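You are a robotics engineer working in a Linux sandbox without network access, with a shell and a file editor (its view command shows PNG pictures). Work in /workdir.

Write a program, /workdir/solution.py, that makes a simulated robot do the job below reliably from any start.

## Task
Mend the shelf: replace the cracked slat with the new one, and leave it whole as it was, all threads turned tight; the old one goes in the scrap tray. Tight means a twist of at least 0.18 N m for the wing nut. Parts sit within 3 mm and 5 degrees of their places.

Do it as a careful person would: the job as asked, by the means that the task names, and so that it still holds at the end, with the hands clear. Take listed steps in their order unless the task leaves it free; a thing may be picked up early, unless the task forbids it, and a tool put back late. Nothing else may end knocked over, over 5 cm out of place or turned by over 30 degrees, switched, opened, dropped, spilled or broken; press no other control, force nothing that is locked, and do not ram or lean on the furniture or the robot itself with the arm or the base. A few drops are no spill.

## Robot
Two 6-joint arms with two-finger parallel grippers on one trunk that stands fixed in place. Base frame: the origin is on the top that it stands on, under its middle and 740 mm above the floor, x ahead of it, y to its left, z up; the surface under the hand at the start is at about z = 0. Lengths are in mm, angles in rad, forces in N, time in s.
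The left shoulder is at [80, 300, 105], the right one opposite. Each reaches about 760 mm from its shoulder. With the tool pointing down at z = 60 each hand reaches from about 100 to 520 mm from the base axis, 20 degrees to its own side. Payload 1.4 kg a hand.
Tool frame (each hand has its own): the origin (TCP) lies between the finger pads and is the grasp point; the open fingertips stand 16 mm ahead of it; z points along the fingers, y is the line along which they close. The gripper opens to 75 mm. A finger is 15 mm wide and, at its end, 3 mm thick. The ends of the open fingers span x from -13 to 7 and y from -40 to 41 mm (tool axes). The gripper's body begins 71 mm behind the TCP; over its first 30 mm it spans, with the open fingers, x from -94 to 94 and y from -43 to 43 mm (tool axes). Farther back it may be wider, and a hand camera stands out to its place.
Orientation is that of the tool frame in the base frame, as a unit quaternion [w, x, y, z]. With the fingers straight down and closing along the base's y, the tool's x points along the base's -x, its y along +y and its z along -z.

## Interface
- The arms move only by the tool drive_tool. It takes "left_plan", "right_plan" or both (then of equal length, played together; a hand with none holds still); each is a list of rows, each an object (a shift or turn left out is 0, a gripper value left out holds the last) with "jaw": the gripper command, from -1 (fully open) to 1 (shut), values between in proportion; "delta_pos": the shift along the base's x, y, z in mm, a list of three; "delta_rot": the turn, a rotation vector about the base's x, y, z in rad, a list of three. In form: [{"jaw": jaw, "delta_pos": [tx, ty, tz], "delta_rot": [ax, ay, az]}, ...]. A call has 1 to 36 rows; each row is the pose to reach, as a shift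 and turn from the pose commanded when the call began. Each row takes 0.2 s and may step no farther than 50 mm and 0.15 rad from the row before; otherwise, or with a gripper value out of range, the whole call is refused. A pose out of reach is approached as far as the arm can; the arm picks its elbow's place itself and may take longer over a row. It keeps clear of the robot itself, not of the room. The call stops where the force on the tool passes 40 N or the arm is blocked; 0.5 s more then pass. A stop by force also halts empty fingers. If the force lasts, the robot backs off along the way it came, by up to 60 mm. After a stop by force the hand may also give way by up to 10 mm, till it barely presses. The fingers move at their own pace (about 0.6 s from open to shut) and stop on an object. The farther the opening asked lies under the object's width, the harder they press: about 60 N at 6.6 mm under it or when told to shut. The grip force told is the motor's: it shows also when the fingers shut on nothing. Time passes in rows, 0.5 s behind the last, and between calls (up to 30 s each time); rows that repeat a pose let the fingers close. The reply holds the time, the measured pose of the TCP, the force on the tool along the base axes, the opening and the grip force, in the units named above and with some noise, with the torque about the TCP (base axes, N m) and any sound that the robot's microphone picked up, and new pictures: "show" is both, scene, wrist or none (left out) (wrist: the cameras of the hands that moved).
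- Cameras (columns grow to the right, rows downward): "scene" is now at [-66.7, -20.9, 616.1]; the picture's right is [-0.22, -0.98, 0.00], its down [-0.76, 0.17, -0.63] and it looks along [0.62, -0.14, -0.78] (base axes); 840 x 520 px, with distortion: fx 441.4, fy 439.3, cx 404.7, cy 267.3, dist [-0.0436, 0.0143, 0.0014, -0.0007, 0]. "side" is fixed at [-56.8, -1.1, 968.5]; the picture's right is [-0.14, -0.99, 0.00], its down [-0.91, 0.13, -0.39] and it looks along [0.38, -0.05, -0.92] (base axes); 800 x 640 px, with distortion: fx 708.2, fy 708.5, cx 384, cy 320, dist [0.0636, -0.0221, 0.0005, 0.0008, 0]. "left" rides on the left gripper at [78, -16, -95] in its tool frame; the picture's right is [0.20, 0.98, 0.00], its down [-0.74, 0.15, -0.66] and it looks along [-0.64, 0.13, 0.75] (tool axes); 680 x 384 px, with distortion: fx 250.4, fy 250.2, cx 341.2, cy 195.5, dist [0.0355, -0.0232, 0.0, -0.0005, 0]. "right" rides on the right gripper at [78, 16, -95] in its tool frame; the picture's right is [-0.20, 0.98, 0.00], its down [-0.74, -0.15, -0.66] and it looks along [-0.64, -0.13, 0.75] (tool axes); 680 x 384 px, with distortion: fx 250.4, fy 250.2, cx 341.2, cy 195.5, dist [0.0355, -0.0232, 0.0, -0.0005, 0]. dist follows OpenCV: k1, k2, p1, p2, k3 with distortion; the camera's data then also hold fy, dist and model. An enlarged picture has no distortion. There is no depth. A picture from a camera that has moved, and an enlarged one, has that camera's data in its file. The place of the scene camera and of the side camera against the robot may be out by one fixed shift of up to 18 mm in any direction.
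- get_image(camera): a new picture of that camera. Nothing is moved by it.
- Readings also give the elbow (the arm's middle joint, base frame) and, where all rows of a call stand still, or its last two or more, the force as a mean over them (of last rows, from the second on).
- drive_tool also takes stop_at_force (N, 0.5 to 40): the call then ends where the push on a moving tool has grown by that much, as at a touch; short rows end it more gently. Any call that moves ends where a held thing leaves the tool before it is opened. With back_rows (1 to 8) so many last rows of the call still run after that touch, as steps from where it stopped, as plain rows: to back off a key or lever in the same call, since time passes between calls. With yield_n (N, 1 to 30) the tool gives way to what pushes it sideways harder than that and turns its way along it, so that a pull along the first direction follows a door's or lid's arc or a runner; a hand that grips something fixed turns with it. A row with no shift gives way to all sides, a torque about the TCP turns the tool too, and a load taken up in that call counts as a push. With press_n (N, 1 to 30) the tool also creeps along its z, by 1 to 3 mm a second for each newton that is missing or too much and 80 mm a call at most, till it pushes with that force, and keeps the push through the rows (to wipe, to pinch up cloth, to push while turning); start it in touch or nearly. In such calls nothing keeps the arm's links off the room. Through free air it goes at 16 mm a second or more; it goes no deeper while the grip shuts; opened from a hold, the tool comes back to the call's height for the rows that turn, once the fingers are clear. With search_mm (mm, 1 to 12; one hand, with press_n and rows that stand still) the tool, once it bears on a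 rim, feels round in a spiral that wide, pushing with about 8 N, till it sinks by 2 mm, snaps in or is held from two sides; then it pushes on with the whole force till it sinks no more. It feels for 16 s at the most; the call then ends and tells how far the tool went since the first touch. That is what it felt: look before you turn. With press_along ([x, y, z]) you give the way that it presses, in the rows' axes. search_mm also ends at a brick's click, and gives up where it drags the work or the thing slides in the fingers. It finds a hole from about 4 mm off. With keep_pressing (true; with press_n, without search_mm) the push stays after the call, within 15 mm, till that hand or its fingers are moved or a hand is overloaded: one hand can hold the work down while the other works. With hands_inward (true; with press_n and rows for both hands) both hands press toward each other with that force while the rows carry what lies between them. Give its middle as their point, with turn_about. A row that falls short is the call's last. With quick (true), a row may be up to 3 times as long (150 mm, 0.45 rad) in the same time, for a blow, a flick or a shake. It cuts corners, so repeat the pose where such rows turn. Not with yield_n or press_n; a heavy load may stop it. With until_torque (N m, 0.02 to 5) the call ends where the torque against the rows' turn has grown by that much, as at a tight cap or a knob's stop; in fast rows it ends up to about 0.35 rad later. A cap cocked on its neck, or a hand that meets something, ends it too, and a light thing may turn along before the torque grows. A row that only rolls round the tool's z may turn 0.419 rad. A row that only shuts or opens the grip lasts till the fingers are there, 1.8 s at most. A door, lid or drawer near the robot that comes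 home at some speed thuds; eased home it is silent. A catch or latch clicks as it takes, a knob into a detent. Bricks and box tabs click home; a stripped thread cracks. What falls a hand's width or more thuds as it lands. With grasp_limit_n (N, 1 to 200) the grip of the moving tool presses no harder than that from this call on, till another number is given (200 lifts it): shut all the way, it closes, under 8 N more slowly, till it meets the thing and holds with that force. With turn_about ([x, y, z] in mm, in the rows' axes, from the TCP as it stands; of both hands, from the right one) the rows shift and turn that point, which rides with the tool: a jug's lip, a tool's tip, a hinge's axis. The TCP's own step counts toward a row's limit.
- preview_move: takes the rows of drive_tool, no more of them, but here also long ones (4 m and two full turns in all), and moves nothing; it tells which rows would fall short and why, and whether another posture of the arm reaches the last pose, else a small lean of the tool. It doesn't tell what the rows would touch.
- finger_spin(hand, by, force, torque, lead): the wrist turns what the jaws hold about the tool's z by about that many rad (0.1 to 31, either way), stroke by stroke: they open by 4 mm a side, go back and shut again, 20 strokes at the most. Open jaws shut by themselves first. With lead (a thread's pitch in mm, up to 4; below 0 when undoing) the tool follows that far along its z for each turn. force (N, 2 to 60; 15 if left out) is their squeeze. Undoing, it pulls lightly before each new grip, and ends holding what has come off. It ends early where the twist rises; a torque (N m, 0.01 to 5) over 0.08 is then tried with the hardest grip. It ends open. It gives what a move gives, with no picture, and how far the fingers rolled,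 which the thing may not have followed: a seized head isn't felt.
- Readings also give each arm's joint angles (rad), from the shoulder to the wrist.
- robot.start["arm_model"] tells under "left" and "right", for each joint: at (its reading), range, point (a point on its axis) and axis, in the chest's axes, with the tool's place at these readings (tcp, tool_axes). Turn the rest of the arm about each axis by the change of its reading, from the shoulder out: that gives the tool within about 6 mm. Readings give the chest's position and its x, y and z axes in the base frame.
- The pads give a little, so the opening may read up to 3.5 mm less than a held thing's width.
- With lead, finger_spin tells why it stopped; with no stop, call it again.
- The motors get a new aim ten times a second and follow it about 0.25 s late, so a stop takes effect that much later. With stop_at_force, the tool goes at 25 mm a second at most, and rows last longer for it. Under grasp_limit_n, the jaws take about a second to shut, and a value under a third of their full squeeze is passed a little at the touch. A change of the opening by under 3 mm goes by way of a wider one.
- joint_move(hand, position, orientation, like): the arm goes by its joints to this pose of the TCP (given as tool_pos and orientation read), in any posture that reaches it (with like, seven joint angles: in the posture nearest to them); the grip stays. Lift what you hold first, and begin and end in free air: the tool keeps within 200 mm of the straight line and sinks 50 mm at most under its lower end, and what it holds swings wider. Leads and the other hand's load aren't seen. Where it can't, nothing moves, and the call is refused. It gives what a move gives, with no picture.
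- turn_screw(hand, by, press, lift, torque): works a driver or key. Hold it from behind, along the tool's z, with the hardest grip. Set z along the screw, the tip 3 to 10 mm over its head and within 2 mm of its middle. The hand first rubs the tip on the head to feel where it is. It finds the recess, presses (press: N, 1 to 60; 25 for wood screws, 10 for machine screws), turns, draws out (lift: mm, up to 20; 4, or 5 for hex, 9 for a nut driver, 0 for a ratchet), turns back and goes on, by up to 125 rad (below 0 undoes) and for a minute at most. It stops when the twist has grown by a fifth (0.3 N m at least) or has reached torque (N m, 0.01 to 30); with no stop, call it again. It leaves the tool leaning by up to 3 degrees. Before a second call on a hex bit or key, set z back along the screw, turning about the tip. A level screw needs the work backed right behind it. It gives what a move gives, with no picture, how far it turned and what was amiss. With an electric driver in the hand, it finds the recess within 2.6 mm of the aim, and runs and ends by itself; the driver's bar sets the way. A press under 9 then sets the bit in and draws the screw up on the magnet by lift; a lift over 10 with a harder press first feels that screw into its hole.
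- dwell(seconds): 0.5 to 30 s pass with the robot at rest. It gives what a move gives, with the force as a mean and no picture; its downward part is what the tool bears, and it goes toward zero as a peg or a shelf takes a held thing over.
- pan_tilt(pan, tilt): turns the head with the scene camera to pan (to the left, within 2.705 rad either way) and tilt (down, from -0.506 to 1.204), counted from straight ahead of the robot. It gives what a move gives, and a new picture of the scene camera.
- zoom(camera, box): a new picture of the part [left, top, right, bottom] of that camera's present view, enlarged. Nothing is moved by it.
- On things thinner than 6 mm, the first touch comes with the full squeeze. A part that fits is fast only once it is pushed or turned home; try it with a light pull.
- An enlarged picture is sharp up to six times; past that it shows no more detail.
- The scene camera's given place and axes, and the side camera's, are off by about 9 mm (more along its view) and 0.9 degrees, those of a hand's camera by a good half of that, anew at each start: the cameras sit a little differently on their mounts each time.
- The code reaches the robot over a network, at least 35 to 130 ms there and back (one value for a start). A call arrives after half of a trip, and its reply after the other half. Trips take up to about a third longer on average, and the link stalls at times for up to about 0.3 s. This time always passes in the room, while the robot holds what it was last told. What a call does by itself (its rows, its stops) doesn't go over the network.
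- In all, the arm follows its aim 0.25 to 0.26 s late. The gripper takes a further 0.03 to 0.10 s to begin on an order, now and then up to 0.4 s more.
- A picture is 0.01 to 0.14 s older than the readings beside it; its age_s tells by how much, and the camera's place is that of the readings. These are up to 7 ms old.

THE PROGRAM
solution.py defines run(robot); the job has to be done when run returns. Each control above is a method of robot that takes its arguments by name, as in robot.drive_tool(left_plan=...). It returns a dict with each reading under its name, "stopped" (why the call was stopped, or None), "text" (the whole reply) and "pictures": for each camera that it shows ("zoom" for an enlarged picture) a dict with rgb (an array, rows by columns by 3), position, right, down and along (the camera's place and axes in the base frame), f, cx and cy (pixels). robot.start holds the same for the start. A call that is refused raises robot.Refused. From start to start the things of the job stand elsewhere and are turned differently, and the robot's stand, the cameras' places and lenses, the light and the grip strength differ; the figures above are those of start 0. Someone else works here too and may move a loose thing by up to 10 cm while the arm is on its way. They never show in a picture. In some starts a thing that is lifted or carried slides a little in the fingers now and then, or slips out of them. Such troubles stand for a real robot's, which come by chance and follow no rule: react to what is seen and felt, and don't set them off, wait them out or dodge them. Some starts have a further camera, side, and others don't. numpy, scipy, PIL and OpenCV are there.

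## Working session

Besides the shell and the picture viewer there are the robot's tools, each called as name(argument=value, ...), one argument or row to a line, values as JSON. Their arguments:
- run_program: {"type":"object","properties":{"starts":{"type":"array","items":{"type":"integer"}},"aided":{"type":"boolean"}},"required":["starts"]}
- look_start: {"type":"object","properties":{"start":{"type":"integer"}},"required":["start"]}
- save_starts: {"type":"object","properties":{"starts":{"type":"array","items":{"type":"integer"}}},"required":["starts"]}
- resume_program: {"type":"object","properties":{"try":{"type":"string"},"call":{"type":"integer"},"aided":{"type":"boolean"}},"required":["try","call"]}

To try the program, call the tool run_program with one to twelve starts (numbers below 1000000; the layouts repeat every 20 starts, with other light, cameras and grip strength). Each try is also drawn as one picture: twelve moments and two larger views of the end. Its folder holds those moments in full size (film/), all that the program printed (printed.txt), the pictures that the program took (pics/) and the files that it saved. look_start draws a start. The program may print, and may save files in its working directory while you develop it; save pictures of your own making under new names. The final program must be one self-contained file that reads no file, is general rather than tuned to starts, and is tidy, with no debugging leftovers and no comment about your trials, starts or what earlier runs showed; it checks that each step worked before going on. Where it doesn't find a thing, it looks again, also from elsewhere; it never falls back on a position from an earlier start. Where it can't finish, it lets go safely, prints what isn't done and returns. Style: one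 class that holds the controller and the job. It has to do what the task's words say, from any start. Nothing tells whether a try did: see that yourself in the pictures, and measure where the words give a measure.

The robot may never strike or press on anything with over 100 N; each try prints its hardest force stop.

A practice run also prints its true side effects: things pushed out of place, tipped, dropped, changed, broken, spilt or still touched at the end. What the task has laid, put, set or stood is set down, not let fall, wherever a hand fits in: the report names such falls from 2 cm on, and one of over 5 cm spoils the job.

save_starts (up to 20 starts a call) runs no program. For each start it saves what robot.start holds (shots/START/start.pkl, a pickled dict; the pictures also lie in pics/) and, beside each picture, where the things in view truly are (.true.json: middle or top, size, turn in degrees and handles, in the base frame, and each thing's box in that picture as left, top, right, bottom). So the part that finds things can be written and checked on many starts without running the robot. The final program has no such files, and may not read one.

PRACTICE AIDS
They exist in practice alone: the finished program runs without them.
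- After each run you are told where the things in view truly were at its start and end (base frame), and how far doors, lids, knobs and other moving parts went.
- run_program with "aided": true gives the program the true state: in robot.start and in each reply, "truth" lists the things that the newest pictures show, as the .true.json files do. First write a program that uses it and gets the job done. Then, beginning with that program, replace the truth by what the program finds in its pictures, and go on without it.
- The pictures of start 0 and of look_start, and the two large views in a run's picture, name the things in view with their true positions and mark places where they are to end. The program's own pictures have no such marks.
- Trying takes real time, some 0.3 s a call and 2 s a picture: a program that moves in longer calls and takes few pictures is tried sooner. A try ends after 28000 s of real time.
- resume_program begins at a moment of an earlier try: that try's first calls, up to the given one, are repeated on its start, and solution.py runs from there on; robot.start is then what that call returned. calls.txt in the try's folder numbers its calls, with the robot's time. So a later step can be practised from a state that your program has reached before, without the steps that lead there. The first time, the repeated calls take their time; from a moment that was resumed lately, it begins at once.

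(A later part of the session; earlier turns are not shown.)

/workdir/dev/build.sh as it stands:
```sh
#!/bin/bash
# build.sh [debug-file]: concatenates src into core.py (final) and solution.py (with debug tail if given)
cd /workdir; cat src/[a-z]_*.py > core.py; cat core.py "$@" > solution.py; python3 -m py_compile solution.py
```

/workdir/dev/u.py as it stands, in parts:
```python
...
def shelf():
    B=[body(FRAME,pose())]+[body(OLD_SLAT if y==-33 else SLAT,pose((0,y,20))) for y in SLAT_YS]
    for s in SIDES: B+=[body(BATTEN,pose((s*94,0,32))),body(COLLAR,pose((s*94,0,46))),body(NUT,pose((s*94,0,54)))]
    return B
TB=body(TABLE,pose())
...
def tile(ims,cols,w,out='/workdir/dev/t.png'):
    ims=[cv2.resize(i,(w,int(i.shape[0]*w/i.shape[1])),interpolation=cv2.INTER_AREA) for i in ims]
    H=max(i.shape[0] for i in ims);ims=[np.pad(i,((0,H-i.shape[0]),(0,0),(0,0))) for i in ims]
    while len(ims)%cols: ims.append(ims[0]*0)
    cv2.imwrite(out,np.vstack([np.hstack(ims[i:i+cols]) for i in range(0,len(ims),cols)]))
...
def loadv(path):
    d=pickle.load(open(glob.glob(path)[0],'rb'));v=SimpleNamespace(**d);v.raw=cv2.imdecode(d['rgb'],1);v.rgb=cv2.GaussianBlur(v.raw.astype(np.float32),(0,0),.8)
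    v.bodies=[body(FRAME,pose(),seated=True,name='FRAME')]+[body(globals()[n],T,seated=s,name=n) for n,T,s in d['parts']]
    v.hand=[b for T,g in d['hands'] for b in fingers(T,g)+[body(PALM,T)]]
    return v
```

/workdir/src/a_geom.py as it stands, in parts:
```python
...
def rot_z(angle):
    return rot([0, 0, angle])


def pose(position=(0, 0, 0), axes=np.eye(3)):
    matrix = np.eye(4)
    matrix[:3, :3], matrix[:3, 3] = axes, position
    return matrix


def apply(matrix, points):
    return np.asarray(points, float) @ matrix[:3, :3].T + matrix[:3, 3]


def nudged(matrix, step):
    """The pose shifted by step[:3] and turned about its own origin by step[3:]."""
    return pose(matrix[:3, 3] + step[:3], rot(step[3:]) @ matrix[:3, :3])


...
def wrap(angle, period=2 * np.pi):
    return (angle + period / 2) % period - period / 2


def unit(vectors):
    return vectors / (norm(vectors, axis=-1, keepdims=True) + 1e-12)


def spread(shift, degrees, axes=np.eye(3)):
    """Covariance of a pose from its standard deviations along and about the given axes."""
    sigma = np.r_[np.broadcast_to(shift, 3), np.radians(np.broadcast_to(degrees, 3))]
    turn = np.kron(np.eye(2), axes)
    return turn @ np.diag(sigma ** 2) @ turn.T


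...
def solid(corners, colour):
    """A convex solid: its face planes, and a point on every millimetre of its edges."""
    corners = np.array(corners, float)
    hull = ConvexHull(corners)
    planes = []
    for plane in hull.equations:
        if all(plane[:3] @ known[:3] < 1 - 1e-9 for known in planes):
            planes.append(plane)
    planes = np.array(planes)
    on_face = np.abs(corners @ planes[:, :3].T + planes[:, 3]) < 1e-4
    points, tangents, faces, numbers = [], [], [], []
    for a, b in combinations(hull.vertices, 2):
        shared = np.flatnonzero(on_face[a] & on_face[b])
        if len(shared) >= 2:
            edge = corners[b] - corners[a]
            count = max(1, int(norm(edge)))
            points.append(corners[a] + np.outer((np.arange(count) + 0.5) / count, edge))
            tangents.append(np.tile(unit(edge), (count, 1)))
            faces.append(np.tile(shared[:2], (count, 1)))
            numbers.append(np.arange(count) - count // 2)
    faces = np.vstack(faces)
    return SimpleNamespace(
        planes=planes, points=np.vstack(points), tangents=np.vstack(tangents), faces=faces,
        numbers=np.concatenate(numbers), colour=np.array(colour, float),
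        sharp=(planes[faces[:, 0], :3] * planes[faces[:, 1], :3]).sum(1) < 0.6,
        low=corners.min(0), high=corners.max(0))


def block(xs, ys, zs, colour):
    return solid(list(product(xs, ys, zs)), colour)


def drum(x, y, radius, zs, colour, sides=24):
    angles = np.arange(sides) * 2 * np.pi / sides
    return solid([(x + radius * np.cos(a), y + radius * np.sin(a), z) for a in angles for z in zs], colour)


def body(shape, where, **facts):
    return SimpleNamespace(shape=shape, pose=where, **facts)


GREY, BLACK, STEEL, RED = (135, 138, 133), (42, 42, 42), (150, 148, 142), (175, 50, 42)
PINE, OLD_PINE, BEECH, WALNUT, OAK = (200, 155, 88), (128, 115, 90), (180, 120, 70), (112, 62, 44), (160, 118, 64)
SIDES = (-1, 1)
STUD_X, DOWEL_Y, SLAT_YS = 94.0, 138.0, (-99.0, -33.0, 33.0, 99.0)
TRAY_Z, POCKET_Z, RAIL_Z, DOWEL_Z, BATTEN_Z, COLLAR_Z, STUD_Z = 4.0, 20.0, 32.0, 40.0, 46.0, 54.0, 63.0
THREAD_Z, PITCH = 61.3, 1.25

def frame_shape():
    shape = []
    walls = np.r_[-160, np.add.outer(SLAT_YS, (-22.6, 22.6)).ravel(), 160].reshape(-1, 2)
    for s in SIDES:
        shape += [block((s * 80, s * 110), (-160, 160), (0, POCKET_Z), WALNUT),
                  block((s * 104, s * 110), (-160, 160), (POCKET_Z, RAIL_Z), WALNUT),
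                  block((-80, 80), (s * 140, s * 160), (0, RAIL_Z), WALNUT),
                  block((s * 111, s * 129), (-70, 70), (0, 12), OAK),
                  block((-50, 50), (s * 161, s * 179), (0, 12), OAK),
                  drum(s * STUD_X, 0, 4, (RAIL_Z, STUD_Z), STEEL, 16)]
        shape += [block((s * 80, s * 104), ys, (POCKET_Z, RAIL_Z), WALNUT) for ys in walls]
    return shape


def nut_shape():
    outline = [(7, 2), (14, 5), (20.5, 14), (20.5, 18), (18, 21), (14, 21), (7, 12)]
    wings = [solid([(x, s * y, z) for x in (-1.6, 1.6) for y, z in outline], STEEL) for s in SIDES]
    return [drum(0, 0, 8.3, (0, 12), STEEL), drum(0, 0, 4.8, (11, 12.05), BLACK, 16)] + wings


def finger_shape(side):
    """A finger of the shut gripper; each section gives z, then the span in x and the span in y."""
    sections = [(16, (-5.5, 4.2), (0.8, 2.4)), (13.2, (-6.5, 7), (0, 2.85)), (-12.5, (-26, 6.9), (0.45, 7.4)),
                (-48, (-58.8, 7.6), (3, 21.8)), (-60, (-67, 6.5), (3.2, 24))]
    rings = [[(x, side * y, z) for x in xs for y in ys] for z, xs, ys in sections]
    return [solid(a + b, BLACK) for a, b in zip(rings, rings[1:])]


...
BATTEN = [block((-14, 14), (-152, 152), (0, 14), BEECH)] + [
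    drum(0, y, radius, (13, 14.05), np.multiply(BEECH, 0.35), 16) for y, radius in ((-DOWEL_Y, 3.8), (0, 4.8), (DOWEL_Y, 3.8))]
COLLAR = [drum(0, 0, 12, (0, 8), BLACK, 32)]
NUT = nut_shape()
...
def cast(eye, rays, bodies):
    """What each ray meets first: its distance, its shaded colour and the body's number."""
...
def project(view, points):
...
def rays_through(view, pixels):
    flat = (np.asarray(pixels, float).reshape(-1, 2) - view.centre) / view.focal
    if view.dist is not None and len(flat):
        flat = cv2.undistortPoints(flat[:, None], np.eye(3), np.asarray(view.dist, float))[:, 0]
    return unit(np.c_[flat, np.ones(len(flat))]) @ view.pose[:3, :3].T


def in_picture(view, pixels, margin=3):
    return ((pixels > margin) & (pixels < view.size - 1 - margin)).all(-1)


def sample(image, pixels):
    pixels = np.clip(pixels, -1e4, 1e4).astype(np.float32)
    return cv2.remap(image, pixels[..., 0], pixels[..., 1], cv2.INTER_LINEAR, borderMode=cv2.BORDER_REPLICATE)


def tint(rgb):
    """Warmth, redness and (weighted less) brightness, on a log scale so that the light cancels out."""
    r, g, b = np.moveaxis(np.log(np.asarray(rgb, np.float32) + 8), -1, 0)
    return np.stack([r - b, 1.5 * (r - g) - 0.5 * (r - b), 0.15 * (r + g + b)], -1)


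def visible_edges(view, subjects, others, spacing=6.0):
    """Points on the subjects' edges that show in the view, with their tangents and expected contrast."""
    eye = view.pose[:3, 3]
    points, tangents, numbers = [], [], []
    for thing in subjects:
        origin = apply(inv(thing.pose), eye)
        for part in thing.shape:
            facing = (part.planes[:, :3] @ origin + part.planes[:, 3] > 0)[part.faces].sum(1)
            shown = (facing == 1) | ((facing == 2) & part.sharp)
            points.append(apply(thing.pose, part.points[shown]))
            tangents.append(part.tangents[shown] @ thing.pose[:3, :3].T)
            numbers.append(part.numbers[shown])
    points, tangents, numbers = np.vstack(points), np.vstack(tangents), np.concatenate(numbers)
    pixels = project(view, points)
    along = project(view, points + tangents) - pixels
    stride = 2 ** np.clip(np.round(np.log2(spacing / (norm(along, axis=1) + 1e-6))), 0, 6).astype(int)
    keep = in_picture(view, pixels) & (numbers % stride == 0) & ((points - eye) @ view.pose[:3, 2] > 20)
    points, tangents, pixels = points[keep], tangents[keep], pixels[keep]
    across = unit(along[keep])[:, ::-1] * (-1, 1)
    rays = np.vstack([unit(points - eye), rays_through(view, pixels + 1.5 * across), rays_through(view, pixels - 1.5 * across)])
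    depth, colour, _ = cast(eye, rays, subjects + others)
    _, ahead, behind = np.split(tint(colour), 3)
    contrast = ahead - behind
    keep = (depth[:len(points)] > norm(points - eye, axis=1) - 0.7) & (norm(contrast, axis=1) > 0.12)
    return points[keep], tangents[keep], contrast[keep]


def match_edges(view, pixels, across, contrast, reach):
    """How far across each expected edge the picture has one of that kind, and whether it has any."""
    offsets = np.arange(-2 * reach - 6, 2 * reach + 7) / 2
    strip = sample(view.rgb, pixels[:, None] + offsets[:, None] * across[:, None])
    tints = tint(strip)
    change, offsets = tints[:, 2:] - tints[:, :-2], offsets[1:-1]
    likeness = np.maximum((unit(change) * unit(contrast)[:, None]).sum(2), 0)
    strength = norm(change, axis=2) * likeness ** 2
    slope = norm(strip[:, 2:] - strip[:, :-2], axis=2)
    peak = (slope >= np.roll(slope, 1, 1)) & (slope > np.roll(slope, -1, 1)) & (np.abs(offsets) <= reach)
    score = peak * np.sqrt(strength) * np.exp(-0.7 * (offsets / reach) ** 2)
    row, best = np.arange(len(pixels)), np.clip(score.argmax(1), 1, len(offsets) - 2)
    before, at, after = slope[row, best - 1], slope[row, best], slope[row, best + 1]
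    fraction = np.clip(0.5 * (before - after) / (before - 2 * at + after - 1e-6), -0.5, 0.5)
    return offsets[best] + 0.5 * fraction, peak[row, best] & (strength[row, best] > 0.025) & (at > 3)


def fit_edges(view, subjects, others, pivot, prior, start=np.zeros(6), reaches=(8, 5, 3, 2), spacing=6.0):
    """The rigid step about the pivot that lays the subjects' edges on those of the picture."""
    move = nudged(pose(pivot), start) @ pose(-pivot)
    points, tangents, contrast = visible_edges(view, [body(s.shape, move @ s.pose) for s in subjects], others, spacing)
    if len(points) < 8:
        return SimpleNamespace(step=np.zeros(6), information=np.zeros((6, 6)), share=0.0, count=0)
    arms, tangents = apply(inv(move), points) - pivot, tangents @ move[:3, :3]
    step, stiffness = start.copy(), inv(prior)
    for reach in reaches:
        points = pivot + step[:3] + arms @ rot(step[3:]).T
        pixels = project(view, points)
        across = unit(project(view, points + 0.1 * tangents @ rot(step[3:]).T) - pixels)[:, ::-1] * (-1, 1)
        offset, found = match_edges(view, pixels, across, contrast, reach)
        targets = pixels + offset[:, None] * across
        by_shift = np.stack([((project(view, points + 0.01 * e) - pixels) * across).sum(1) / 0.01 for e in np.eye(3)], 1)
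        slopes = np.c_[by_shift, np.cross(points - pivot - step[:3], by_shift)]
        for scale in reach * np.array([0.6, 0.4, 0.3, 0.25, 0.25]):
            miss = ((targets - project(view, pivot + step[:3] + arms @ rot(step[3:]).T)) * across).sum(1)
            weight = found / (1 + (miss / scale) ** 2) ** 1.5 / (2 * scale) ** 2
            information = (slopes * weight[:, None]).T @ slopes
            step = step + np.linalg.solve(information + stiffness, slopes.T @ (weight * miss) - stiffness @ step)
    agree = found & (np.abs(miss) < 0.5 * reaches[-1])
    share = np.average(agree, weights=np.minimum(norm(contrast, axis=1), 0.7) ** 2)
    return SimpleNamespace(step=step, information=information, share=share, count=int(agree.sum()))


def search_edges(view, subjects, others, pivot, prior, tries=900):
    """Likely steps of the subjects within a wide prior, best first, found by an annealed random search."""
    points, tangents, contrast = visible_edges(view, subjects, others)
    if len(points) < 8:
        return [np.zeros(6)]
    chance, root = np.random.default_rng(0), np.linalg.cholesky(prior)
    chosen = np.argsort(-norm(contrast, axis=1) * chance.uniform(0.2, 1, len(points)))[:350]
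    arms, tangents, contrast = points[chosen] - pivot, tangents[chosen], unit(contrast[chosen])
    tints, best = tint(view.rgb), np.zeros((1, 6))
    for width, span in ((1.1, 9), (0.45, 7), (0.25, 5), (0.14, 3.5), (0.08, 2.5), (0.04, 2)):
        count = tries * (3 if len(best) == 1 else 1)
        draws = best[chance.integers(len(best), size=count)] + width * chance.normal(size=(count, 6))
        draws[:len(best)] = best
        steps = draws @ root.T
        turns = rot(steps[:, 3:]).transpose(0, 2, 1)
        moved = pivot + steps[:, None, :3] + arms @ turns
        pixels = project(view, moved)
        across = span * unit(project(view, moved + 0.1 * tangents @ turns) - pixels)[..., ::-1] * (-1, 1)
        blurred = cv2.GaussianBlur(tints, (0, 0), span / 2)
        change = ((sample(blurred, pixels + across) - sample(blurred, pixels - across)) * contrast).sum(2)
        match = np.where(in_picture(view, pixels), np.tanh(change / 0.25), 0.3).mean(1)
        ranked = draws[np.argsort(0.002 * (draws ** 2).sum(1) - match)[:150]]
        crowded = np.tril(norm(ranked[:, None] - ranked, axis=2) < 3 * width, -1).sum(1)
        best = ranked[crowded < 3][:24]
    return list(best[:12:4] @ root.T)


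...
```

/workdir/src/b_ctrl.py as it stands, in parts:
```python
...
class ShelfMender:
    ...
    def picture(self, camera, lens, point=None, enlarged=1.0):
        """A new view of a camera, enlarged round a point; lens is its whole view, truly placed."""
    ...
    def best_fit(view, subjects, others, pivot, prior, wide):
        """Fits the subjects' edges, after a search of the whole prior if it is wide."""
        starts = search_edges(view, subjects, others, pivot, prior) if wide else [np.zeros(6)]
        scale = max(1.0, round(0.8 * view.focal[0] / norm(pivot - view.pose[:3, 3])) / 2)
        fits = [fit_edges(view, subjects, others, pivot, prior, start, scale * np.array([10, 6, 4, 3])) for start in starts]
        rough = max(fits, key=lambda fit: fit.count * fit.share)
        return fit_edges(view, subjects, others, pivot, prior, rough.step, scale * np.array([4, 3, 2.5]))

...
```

View /workdir/dev/t.png

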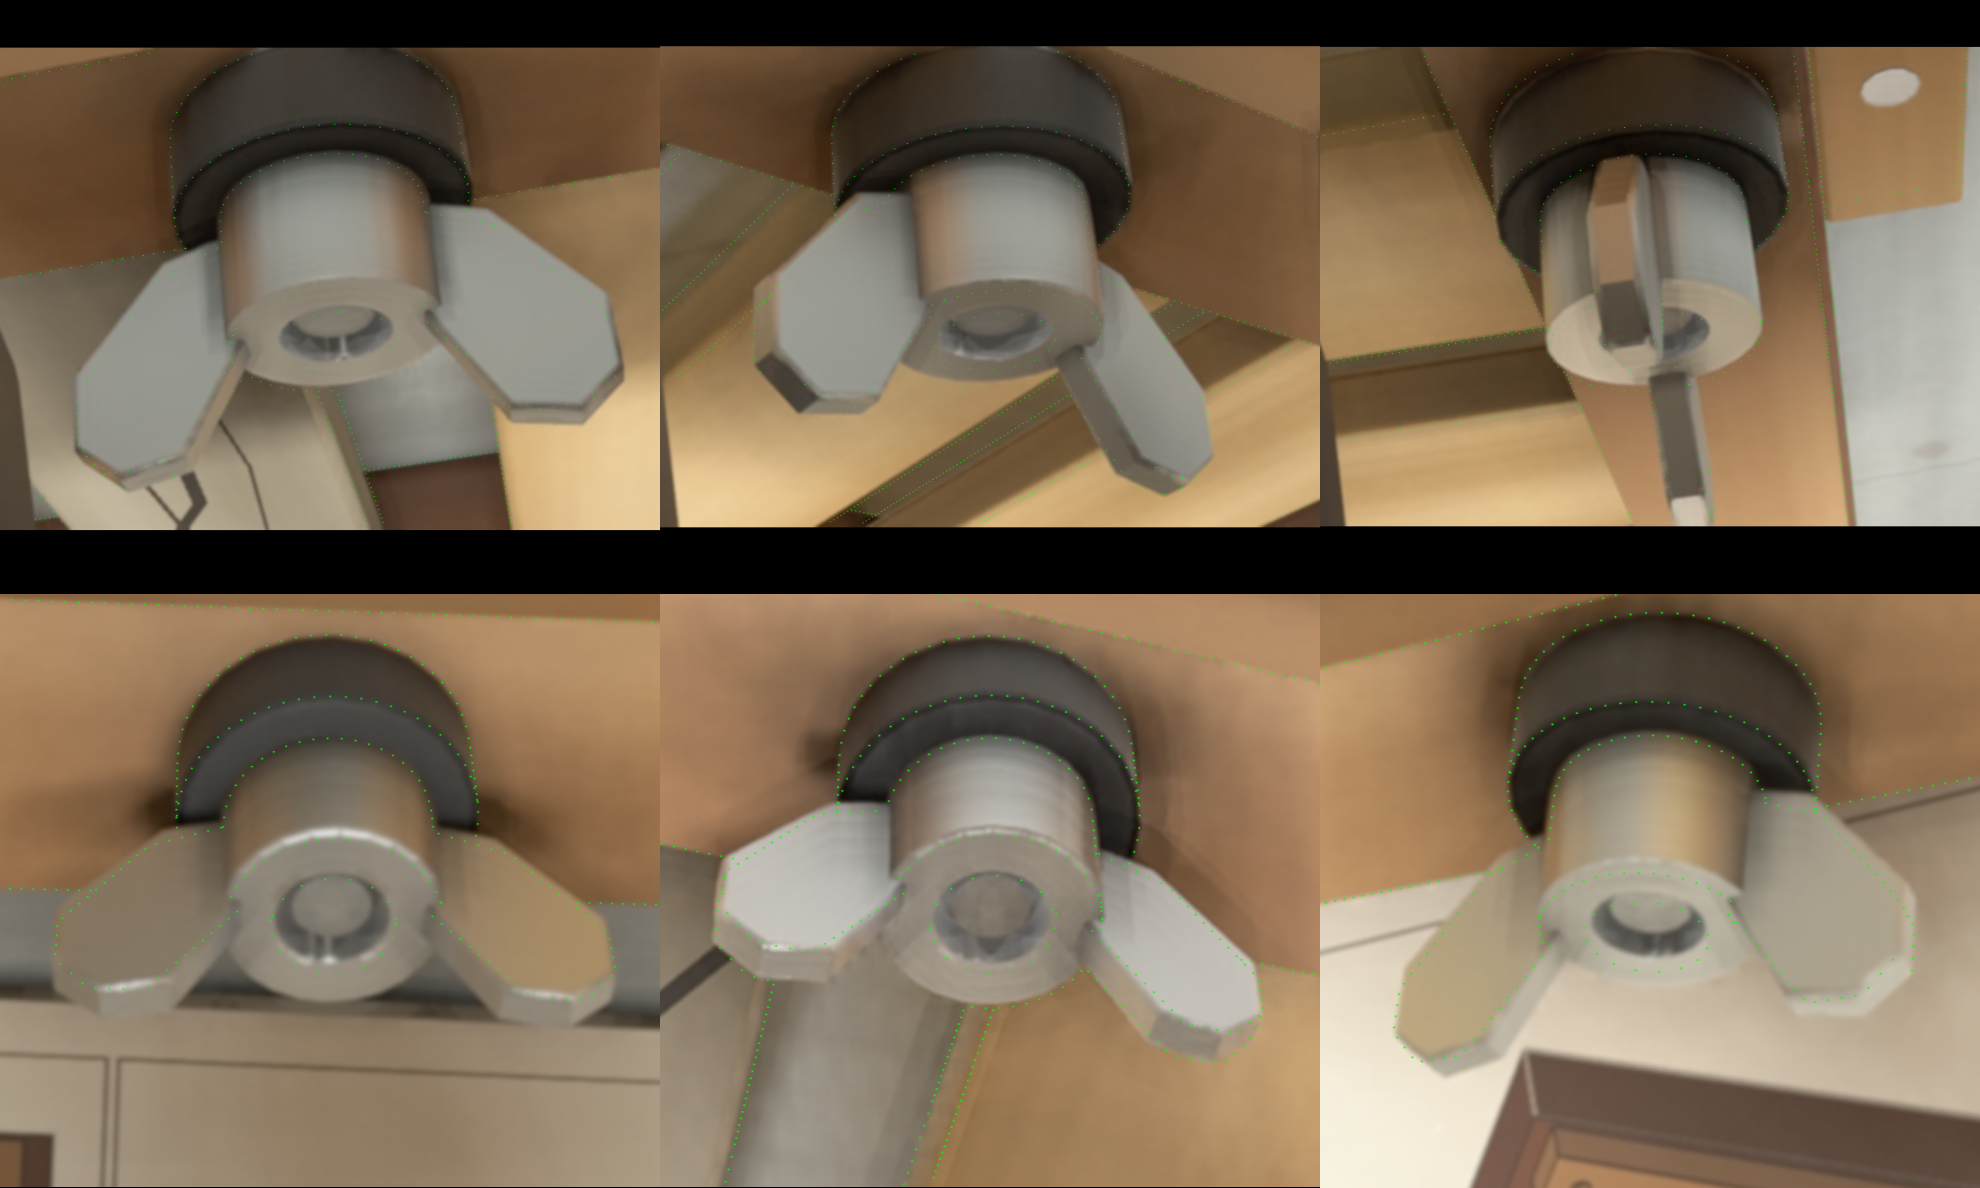

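```bash
cd /workdir && cat > dev/e14.py <<'E'
from u import *
ims=[]
def rect(v,fn,rng1,rng2,s=20):
    a,b=np.meshgrid(np.arange(*rng1,1/s),np.arange(*rng2,1/s)[::-1]); im=sample(v.rgb,project(v,fn(a,b)))[:,:,::-1]
    im=(255*(im/255)**.7).astype(np.uint8).copy()
    for i in range(rng1[0],rng1[1]):
        for j in range(rng2[0],rng2[1]):
            cv2.circle(im,((i-rng1[0])*s,(rng2[1]-j)*s-1),2 if i%5==0 and j%5==0 else 1,(0,0,255) if i%5==0 and j%5==0 else (0,255,0),-1)
    return im
for f,x in (('005_start0/v007',-94),('006_start11/v006',-94)):
    v=loadv(f'runs/{f}*')
    B=shelf(); c=[b for b in B if b.shape is COLLAR and b.pose[0,3]==x]; bt=[b for b in B if b.shape is BATTEN and b.pose[0,3]==x]
    piv=np.array([x,0,54.]); S=c+bt
    fit=ShelfMender.best_fit(v,S,[b for b in B if b is not S[0] and b is not S[1]]+v.hand,piv,spread(.5,.05),False); print(fit.step,fit.share)
    v.pose=inv(nudged(pose(piv),fit.step)@pose(-piv))@v.pose
    ims.append(rect(v,lambda a,b:np.stack([a*0+x-1.6,a,b+54],-1),(-23,23),(-2,24)))
    ims.append(rect(v,lambda a,b:np.stack([b+x,a,a*0+54+11.2],-1),(-23,23),(-13,13)))
tile(ims,2,920)
E
python3 dev/e14.py
```

```text
[ 0.03 -0.1   0.16  0.    0.   -0.  ] 0.6996754163059103
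[-0.2   0.43  0.23  0.   -0.   -0.  ] 0.5788948503036809
```

View /workdir/dev/t.png

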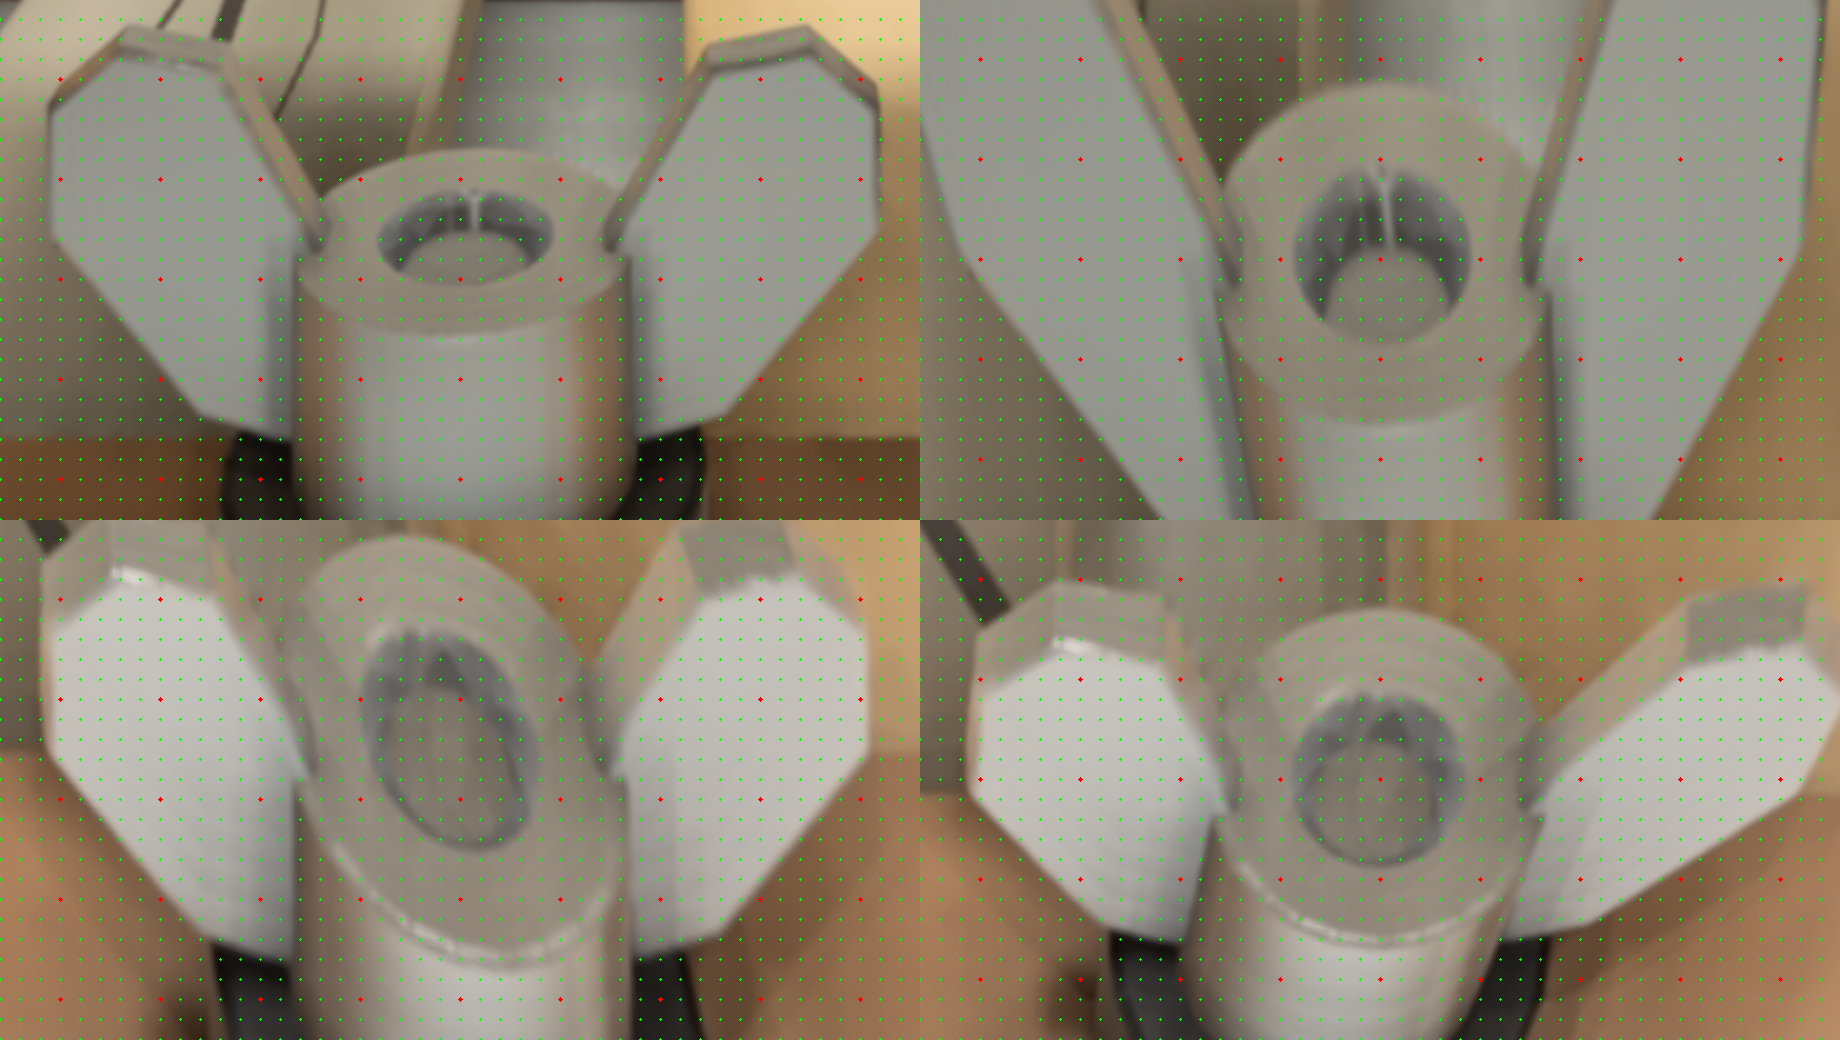

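```bash
cd /workdir && python3 - <<'E'
s=open('src/a_geom.py').read()
a=s.index('def nut_shape'); b=s.index('def finger_shape')
s=s[:a]+'''def nut_shape():
    outline = [(7.2, 1.5), (13, 3.2), (20.5, 12.3), (20.5, 18.2), (17, 21.2), (12.3, 20.3), (7.2, 11.3)]
    wings = [solid([(x, s * y, z) for x in (-1.6, 1.6) for y, z in outline], STEEL) for s in SIDES]
    return [drum(0, 0, 8.4, (0, 11.2), STEEL), drum(0, 0, 4.35, (11, 11.25), STEEL, 16)] + wings


'''+s[b:]
s=s.replace("TRAY_Z, POCKET_Z, RAIL_Z, DOWEL_Z, BATTEN_Z, COLLAR_Z, STUD_Z = 4.0, 20.0, 32.0, 40.0,","TRAY_Z, POCKET_Z, RAIL_Z, DOWEL_Z, BATTEN_Z, COLLAR_Z, STUD_Z = 4.0, 20.0, 32.0, 42.0,").replace("THREAD_Z, PITCH = 61.3","THREAD_Z, PITCH = 61.4")
s=s.replace("numbers=np.concatenate(numbers), colour=np.array(colour, float),","numbers=np.concatenate(numbers), colour=np.array(colour, float), shiny=colour is STEEL,")
s=s.replace('''        shape += [block((s * 80, s * 104), ys, (POCKET_Z, RAIL_Z), WALNUT) for ys in walls]
''','''        shape += [block((s * 80, s * 104), ys, (POCKET_Z, RAIL_Z), WALNUT) for ys in walls]
        shape += [drum(s * STUD_X, t * DOWEL_Y, 3, (RAIL_Z, DOWEL_Z), PINE, 12) for t in SIDES]
''')
a=s.index('def visible_edges'); b=s.index('def match_edges')
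s=s[:a]+'''def visible_edges(view, subjects, others, spacing=6.0):
    """Points on the subjects' edges that show in the view, with their tangents and expected contrast.

    Steel mirrors what is round it, so its contrast is not known: it is given as zero.
    """
    eye, rows = view.pose[:3, 3], []
    for thing in subjects:
        origin = apply(inv(thing.pose), eye)
        for part in thing.shape:
            facing = (part.planes[:, :3] @ origin + part.planes[:, 3] > 0)[part.faces].sum(1)
            shown = (facing == 1) | ((facing == 2) & part.sharp)
            rows.append((apply(thing.pose, part.points[shown]), part.tangents[shown] @ thing.pose[:3, :3].T,
                         part.numbers[shown], np.full(shown.sum(), part.shiny)))
    points, tangents, numbers, shiny = (np.concatenate(column) for column in zip(*rows))
    pixels = project(view, points)
    along = project(view, points + tangents) - pixels
    stride = 2 ** np.clip(np.round(np.log2(spacing / (norm(along, axis=1) + 1e-6))), 0, 6).astype(int)
    keep = in_picture(view, pixels) & (numbers % stride == 0) & ((points - eye) @ view.pose[:3, 2] > 20)
    points, tangents, pixels, shiny = points[keep], tangents[keep], pixels[keep], shiny[keep]
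    across = unit(along[keep])[:, ::-1] * (-1, 1)
    rays = np.vstack([unit(points - eye), rays_through(view, pixels + 1.5 * across), rays_through(view, pixels - 1.5 * across)])
    depth, colour, _ = cast(eye, rays, subjects + others)
    _, ahead, behind = np.split(tint(colour), 3)
    contrast = (ahead - behind) * ~shiny[:, None]
    keep = (depth[:len(points)] > norm(points - eye, axis=1) - np.where(shiny, 0.03, 0.7)) & (shiny | (norm(contrast, axis=1) > 0.12))
    return points[keep], tangents[keep], contrast[keep]


def clearness(contrast):
    """How surely edges of that contrast show in a picture."""
    return np.where(contrast.any(1), np.minimum(norm(contrast, axis=1), 0.7), 0.4)


def change_along(change, contrast):
    """The part of each change of tint that goes the expected way."""
    return np.where(contrast.any(-1), (change * unit(contrast)).sum(-1), norm(change, axis=-1))


'''+s[b:]
s=s.replace("likeness = np.maximum((unit(change) * unit(contrast)[:, None]).sum(2), 0)","likeness = np.maximum(change_along(unit(change), contrast[:, None]), 0)")
s=s.replace("weights=np.minimum(norm(contrast, axis=1), 0.7) ** 2","weights=clearness(contrast) ** 2")
s=s.replace("np.argsort(-norm(contrast, axis=1) * chance","np.argsort(-clearness(contrast) * chance").replace("unit(contrast[chosen])","contrast[chosen]")
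s=s.replace("change = ((sample(blurred, pixels + across) - sample(blurred, pixels - across)) * contrast).sum(2)","change = change_along(sample(blurred, pixels + across) - sample(blurred, pixels - across), contrast)")
open('src/a_geom.py','w').write(s)
E
dev/build.sh; cat > dev/e15.py <<'E'
from u import *
def truth(v,name,near):
    c=[(np.r_[(np.array(t['centre'])-v.F0)[:2],t['foot_top_z'][0]],t['yaw']+90,t['tilt']) for t in v.truth if name in t['name'] and 'centre' in t]
    return min(c,key=lambda a:norm(a[0]-near))
if __name__=='__main__':
  R=[]
  for f in sorted(glob.glob('runs/006_start*/v*.pkl')):
    v=loadv(f)
    if v.tag not in (8,9) or v.focal[0]<800: continue
    nut=v.bodies[1+v.tag]
    try: p,y,t=truth(v,'nut',nut.pose[:3,3])
    except: continue
    if norm(p-nut.pose[:3,3])>15: continue
    oth=[b for b in v.bodies if b is not nut and b.name!='NUT']+v.hand+[TB]
    res=[]
    for dy in range(0,180,20):
        g=pose(p,rot_z(np.radians(y+dy+5)))
        fit=ShelfMender.best_fit(v,[body(NUT,g)],oth,p,spread((1,1,.3),(.3,.3,8)),False)
        res.append((fit.share,fit.count,wrap(dy+5+np.degrees(fit.step[5]),180),fit.step))
    good=max([r for r in res if abs(r[2])<8] or [res[0]],key=lambda r:r[0]); bad=max([r for r in res if abs(r[2])>15],key=lambda r:r[0])
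    R.append((good[0],bad[0],good[2],*good[3][:2]))
    if good[0]-bad[0]<.15: print(f,p,'%.2f %d %.1f'%good[:3],good[3][:3],'bad %.2f %d %.0f'%bad[:3])
  R=np.array(R);print(len(R));print(np.percentile(R,[0,10,50,90,100],axis=0))
E
python3 dev/e15.py
```

```text
56
[[ 0.85  0.46 -0.88 -1.26 -1.68]
 [ 0.9   0.5  -0.58 -0.78 -0.9 ]
 [ 0.95  0.55 -0.04  0.01  0.28]
 [ 0.97  0.61  0.36  0.64  1.37]
 [ 0.98  0.64  1.7   1.    2.32]]
```

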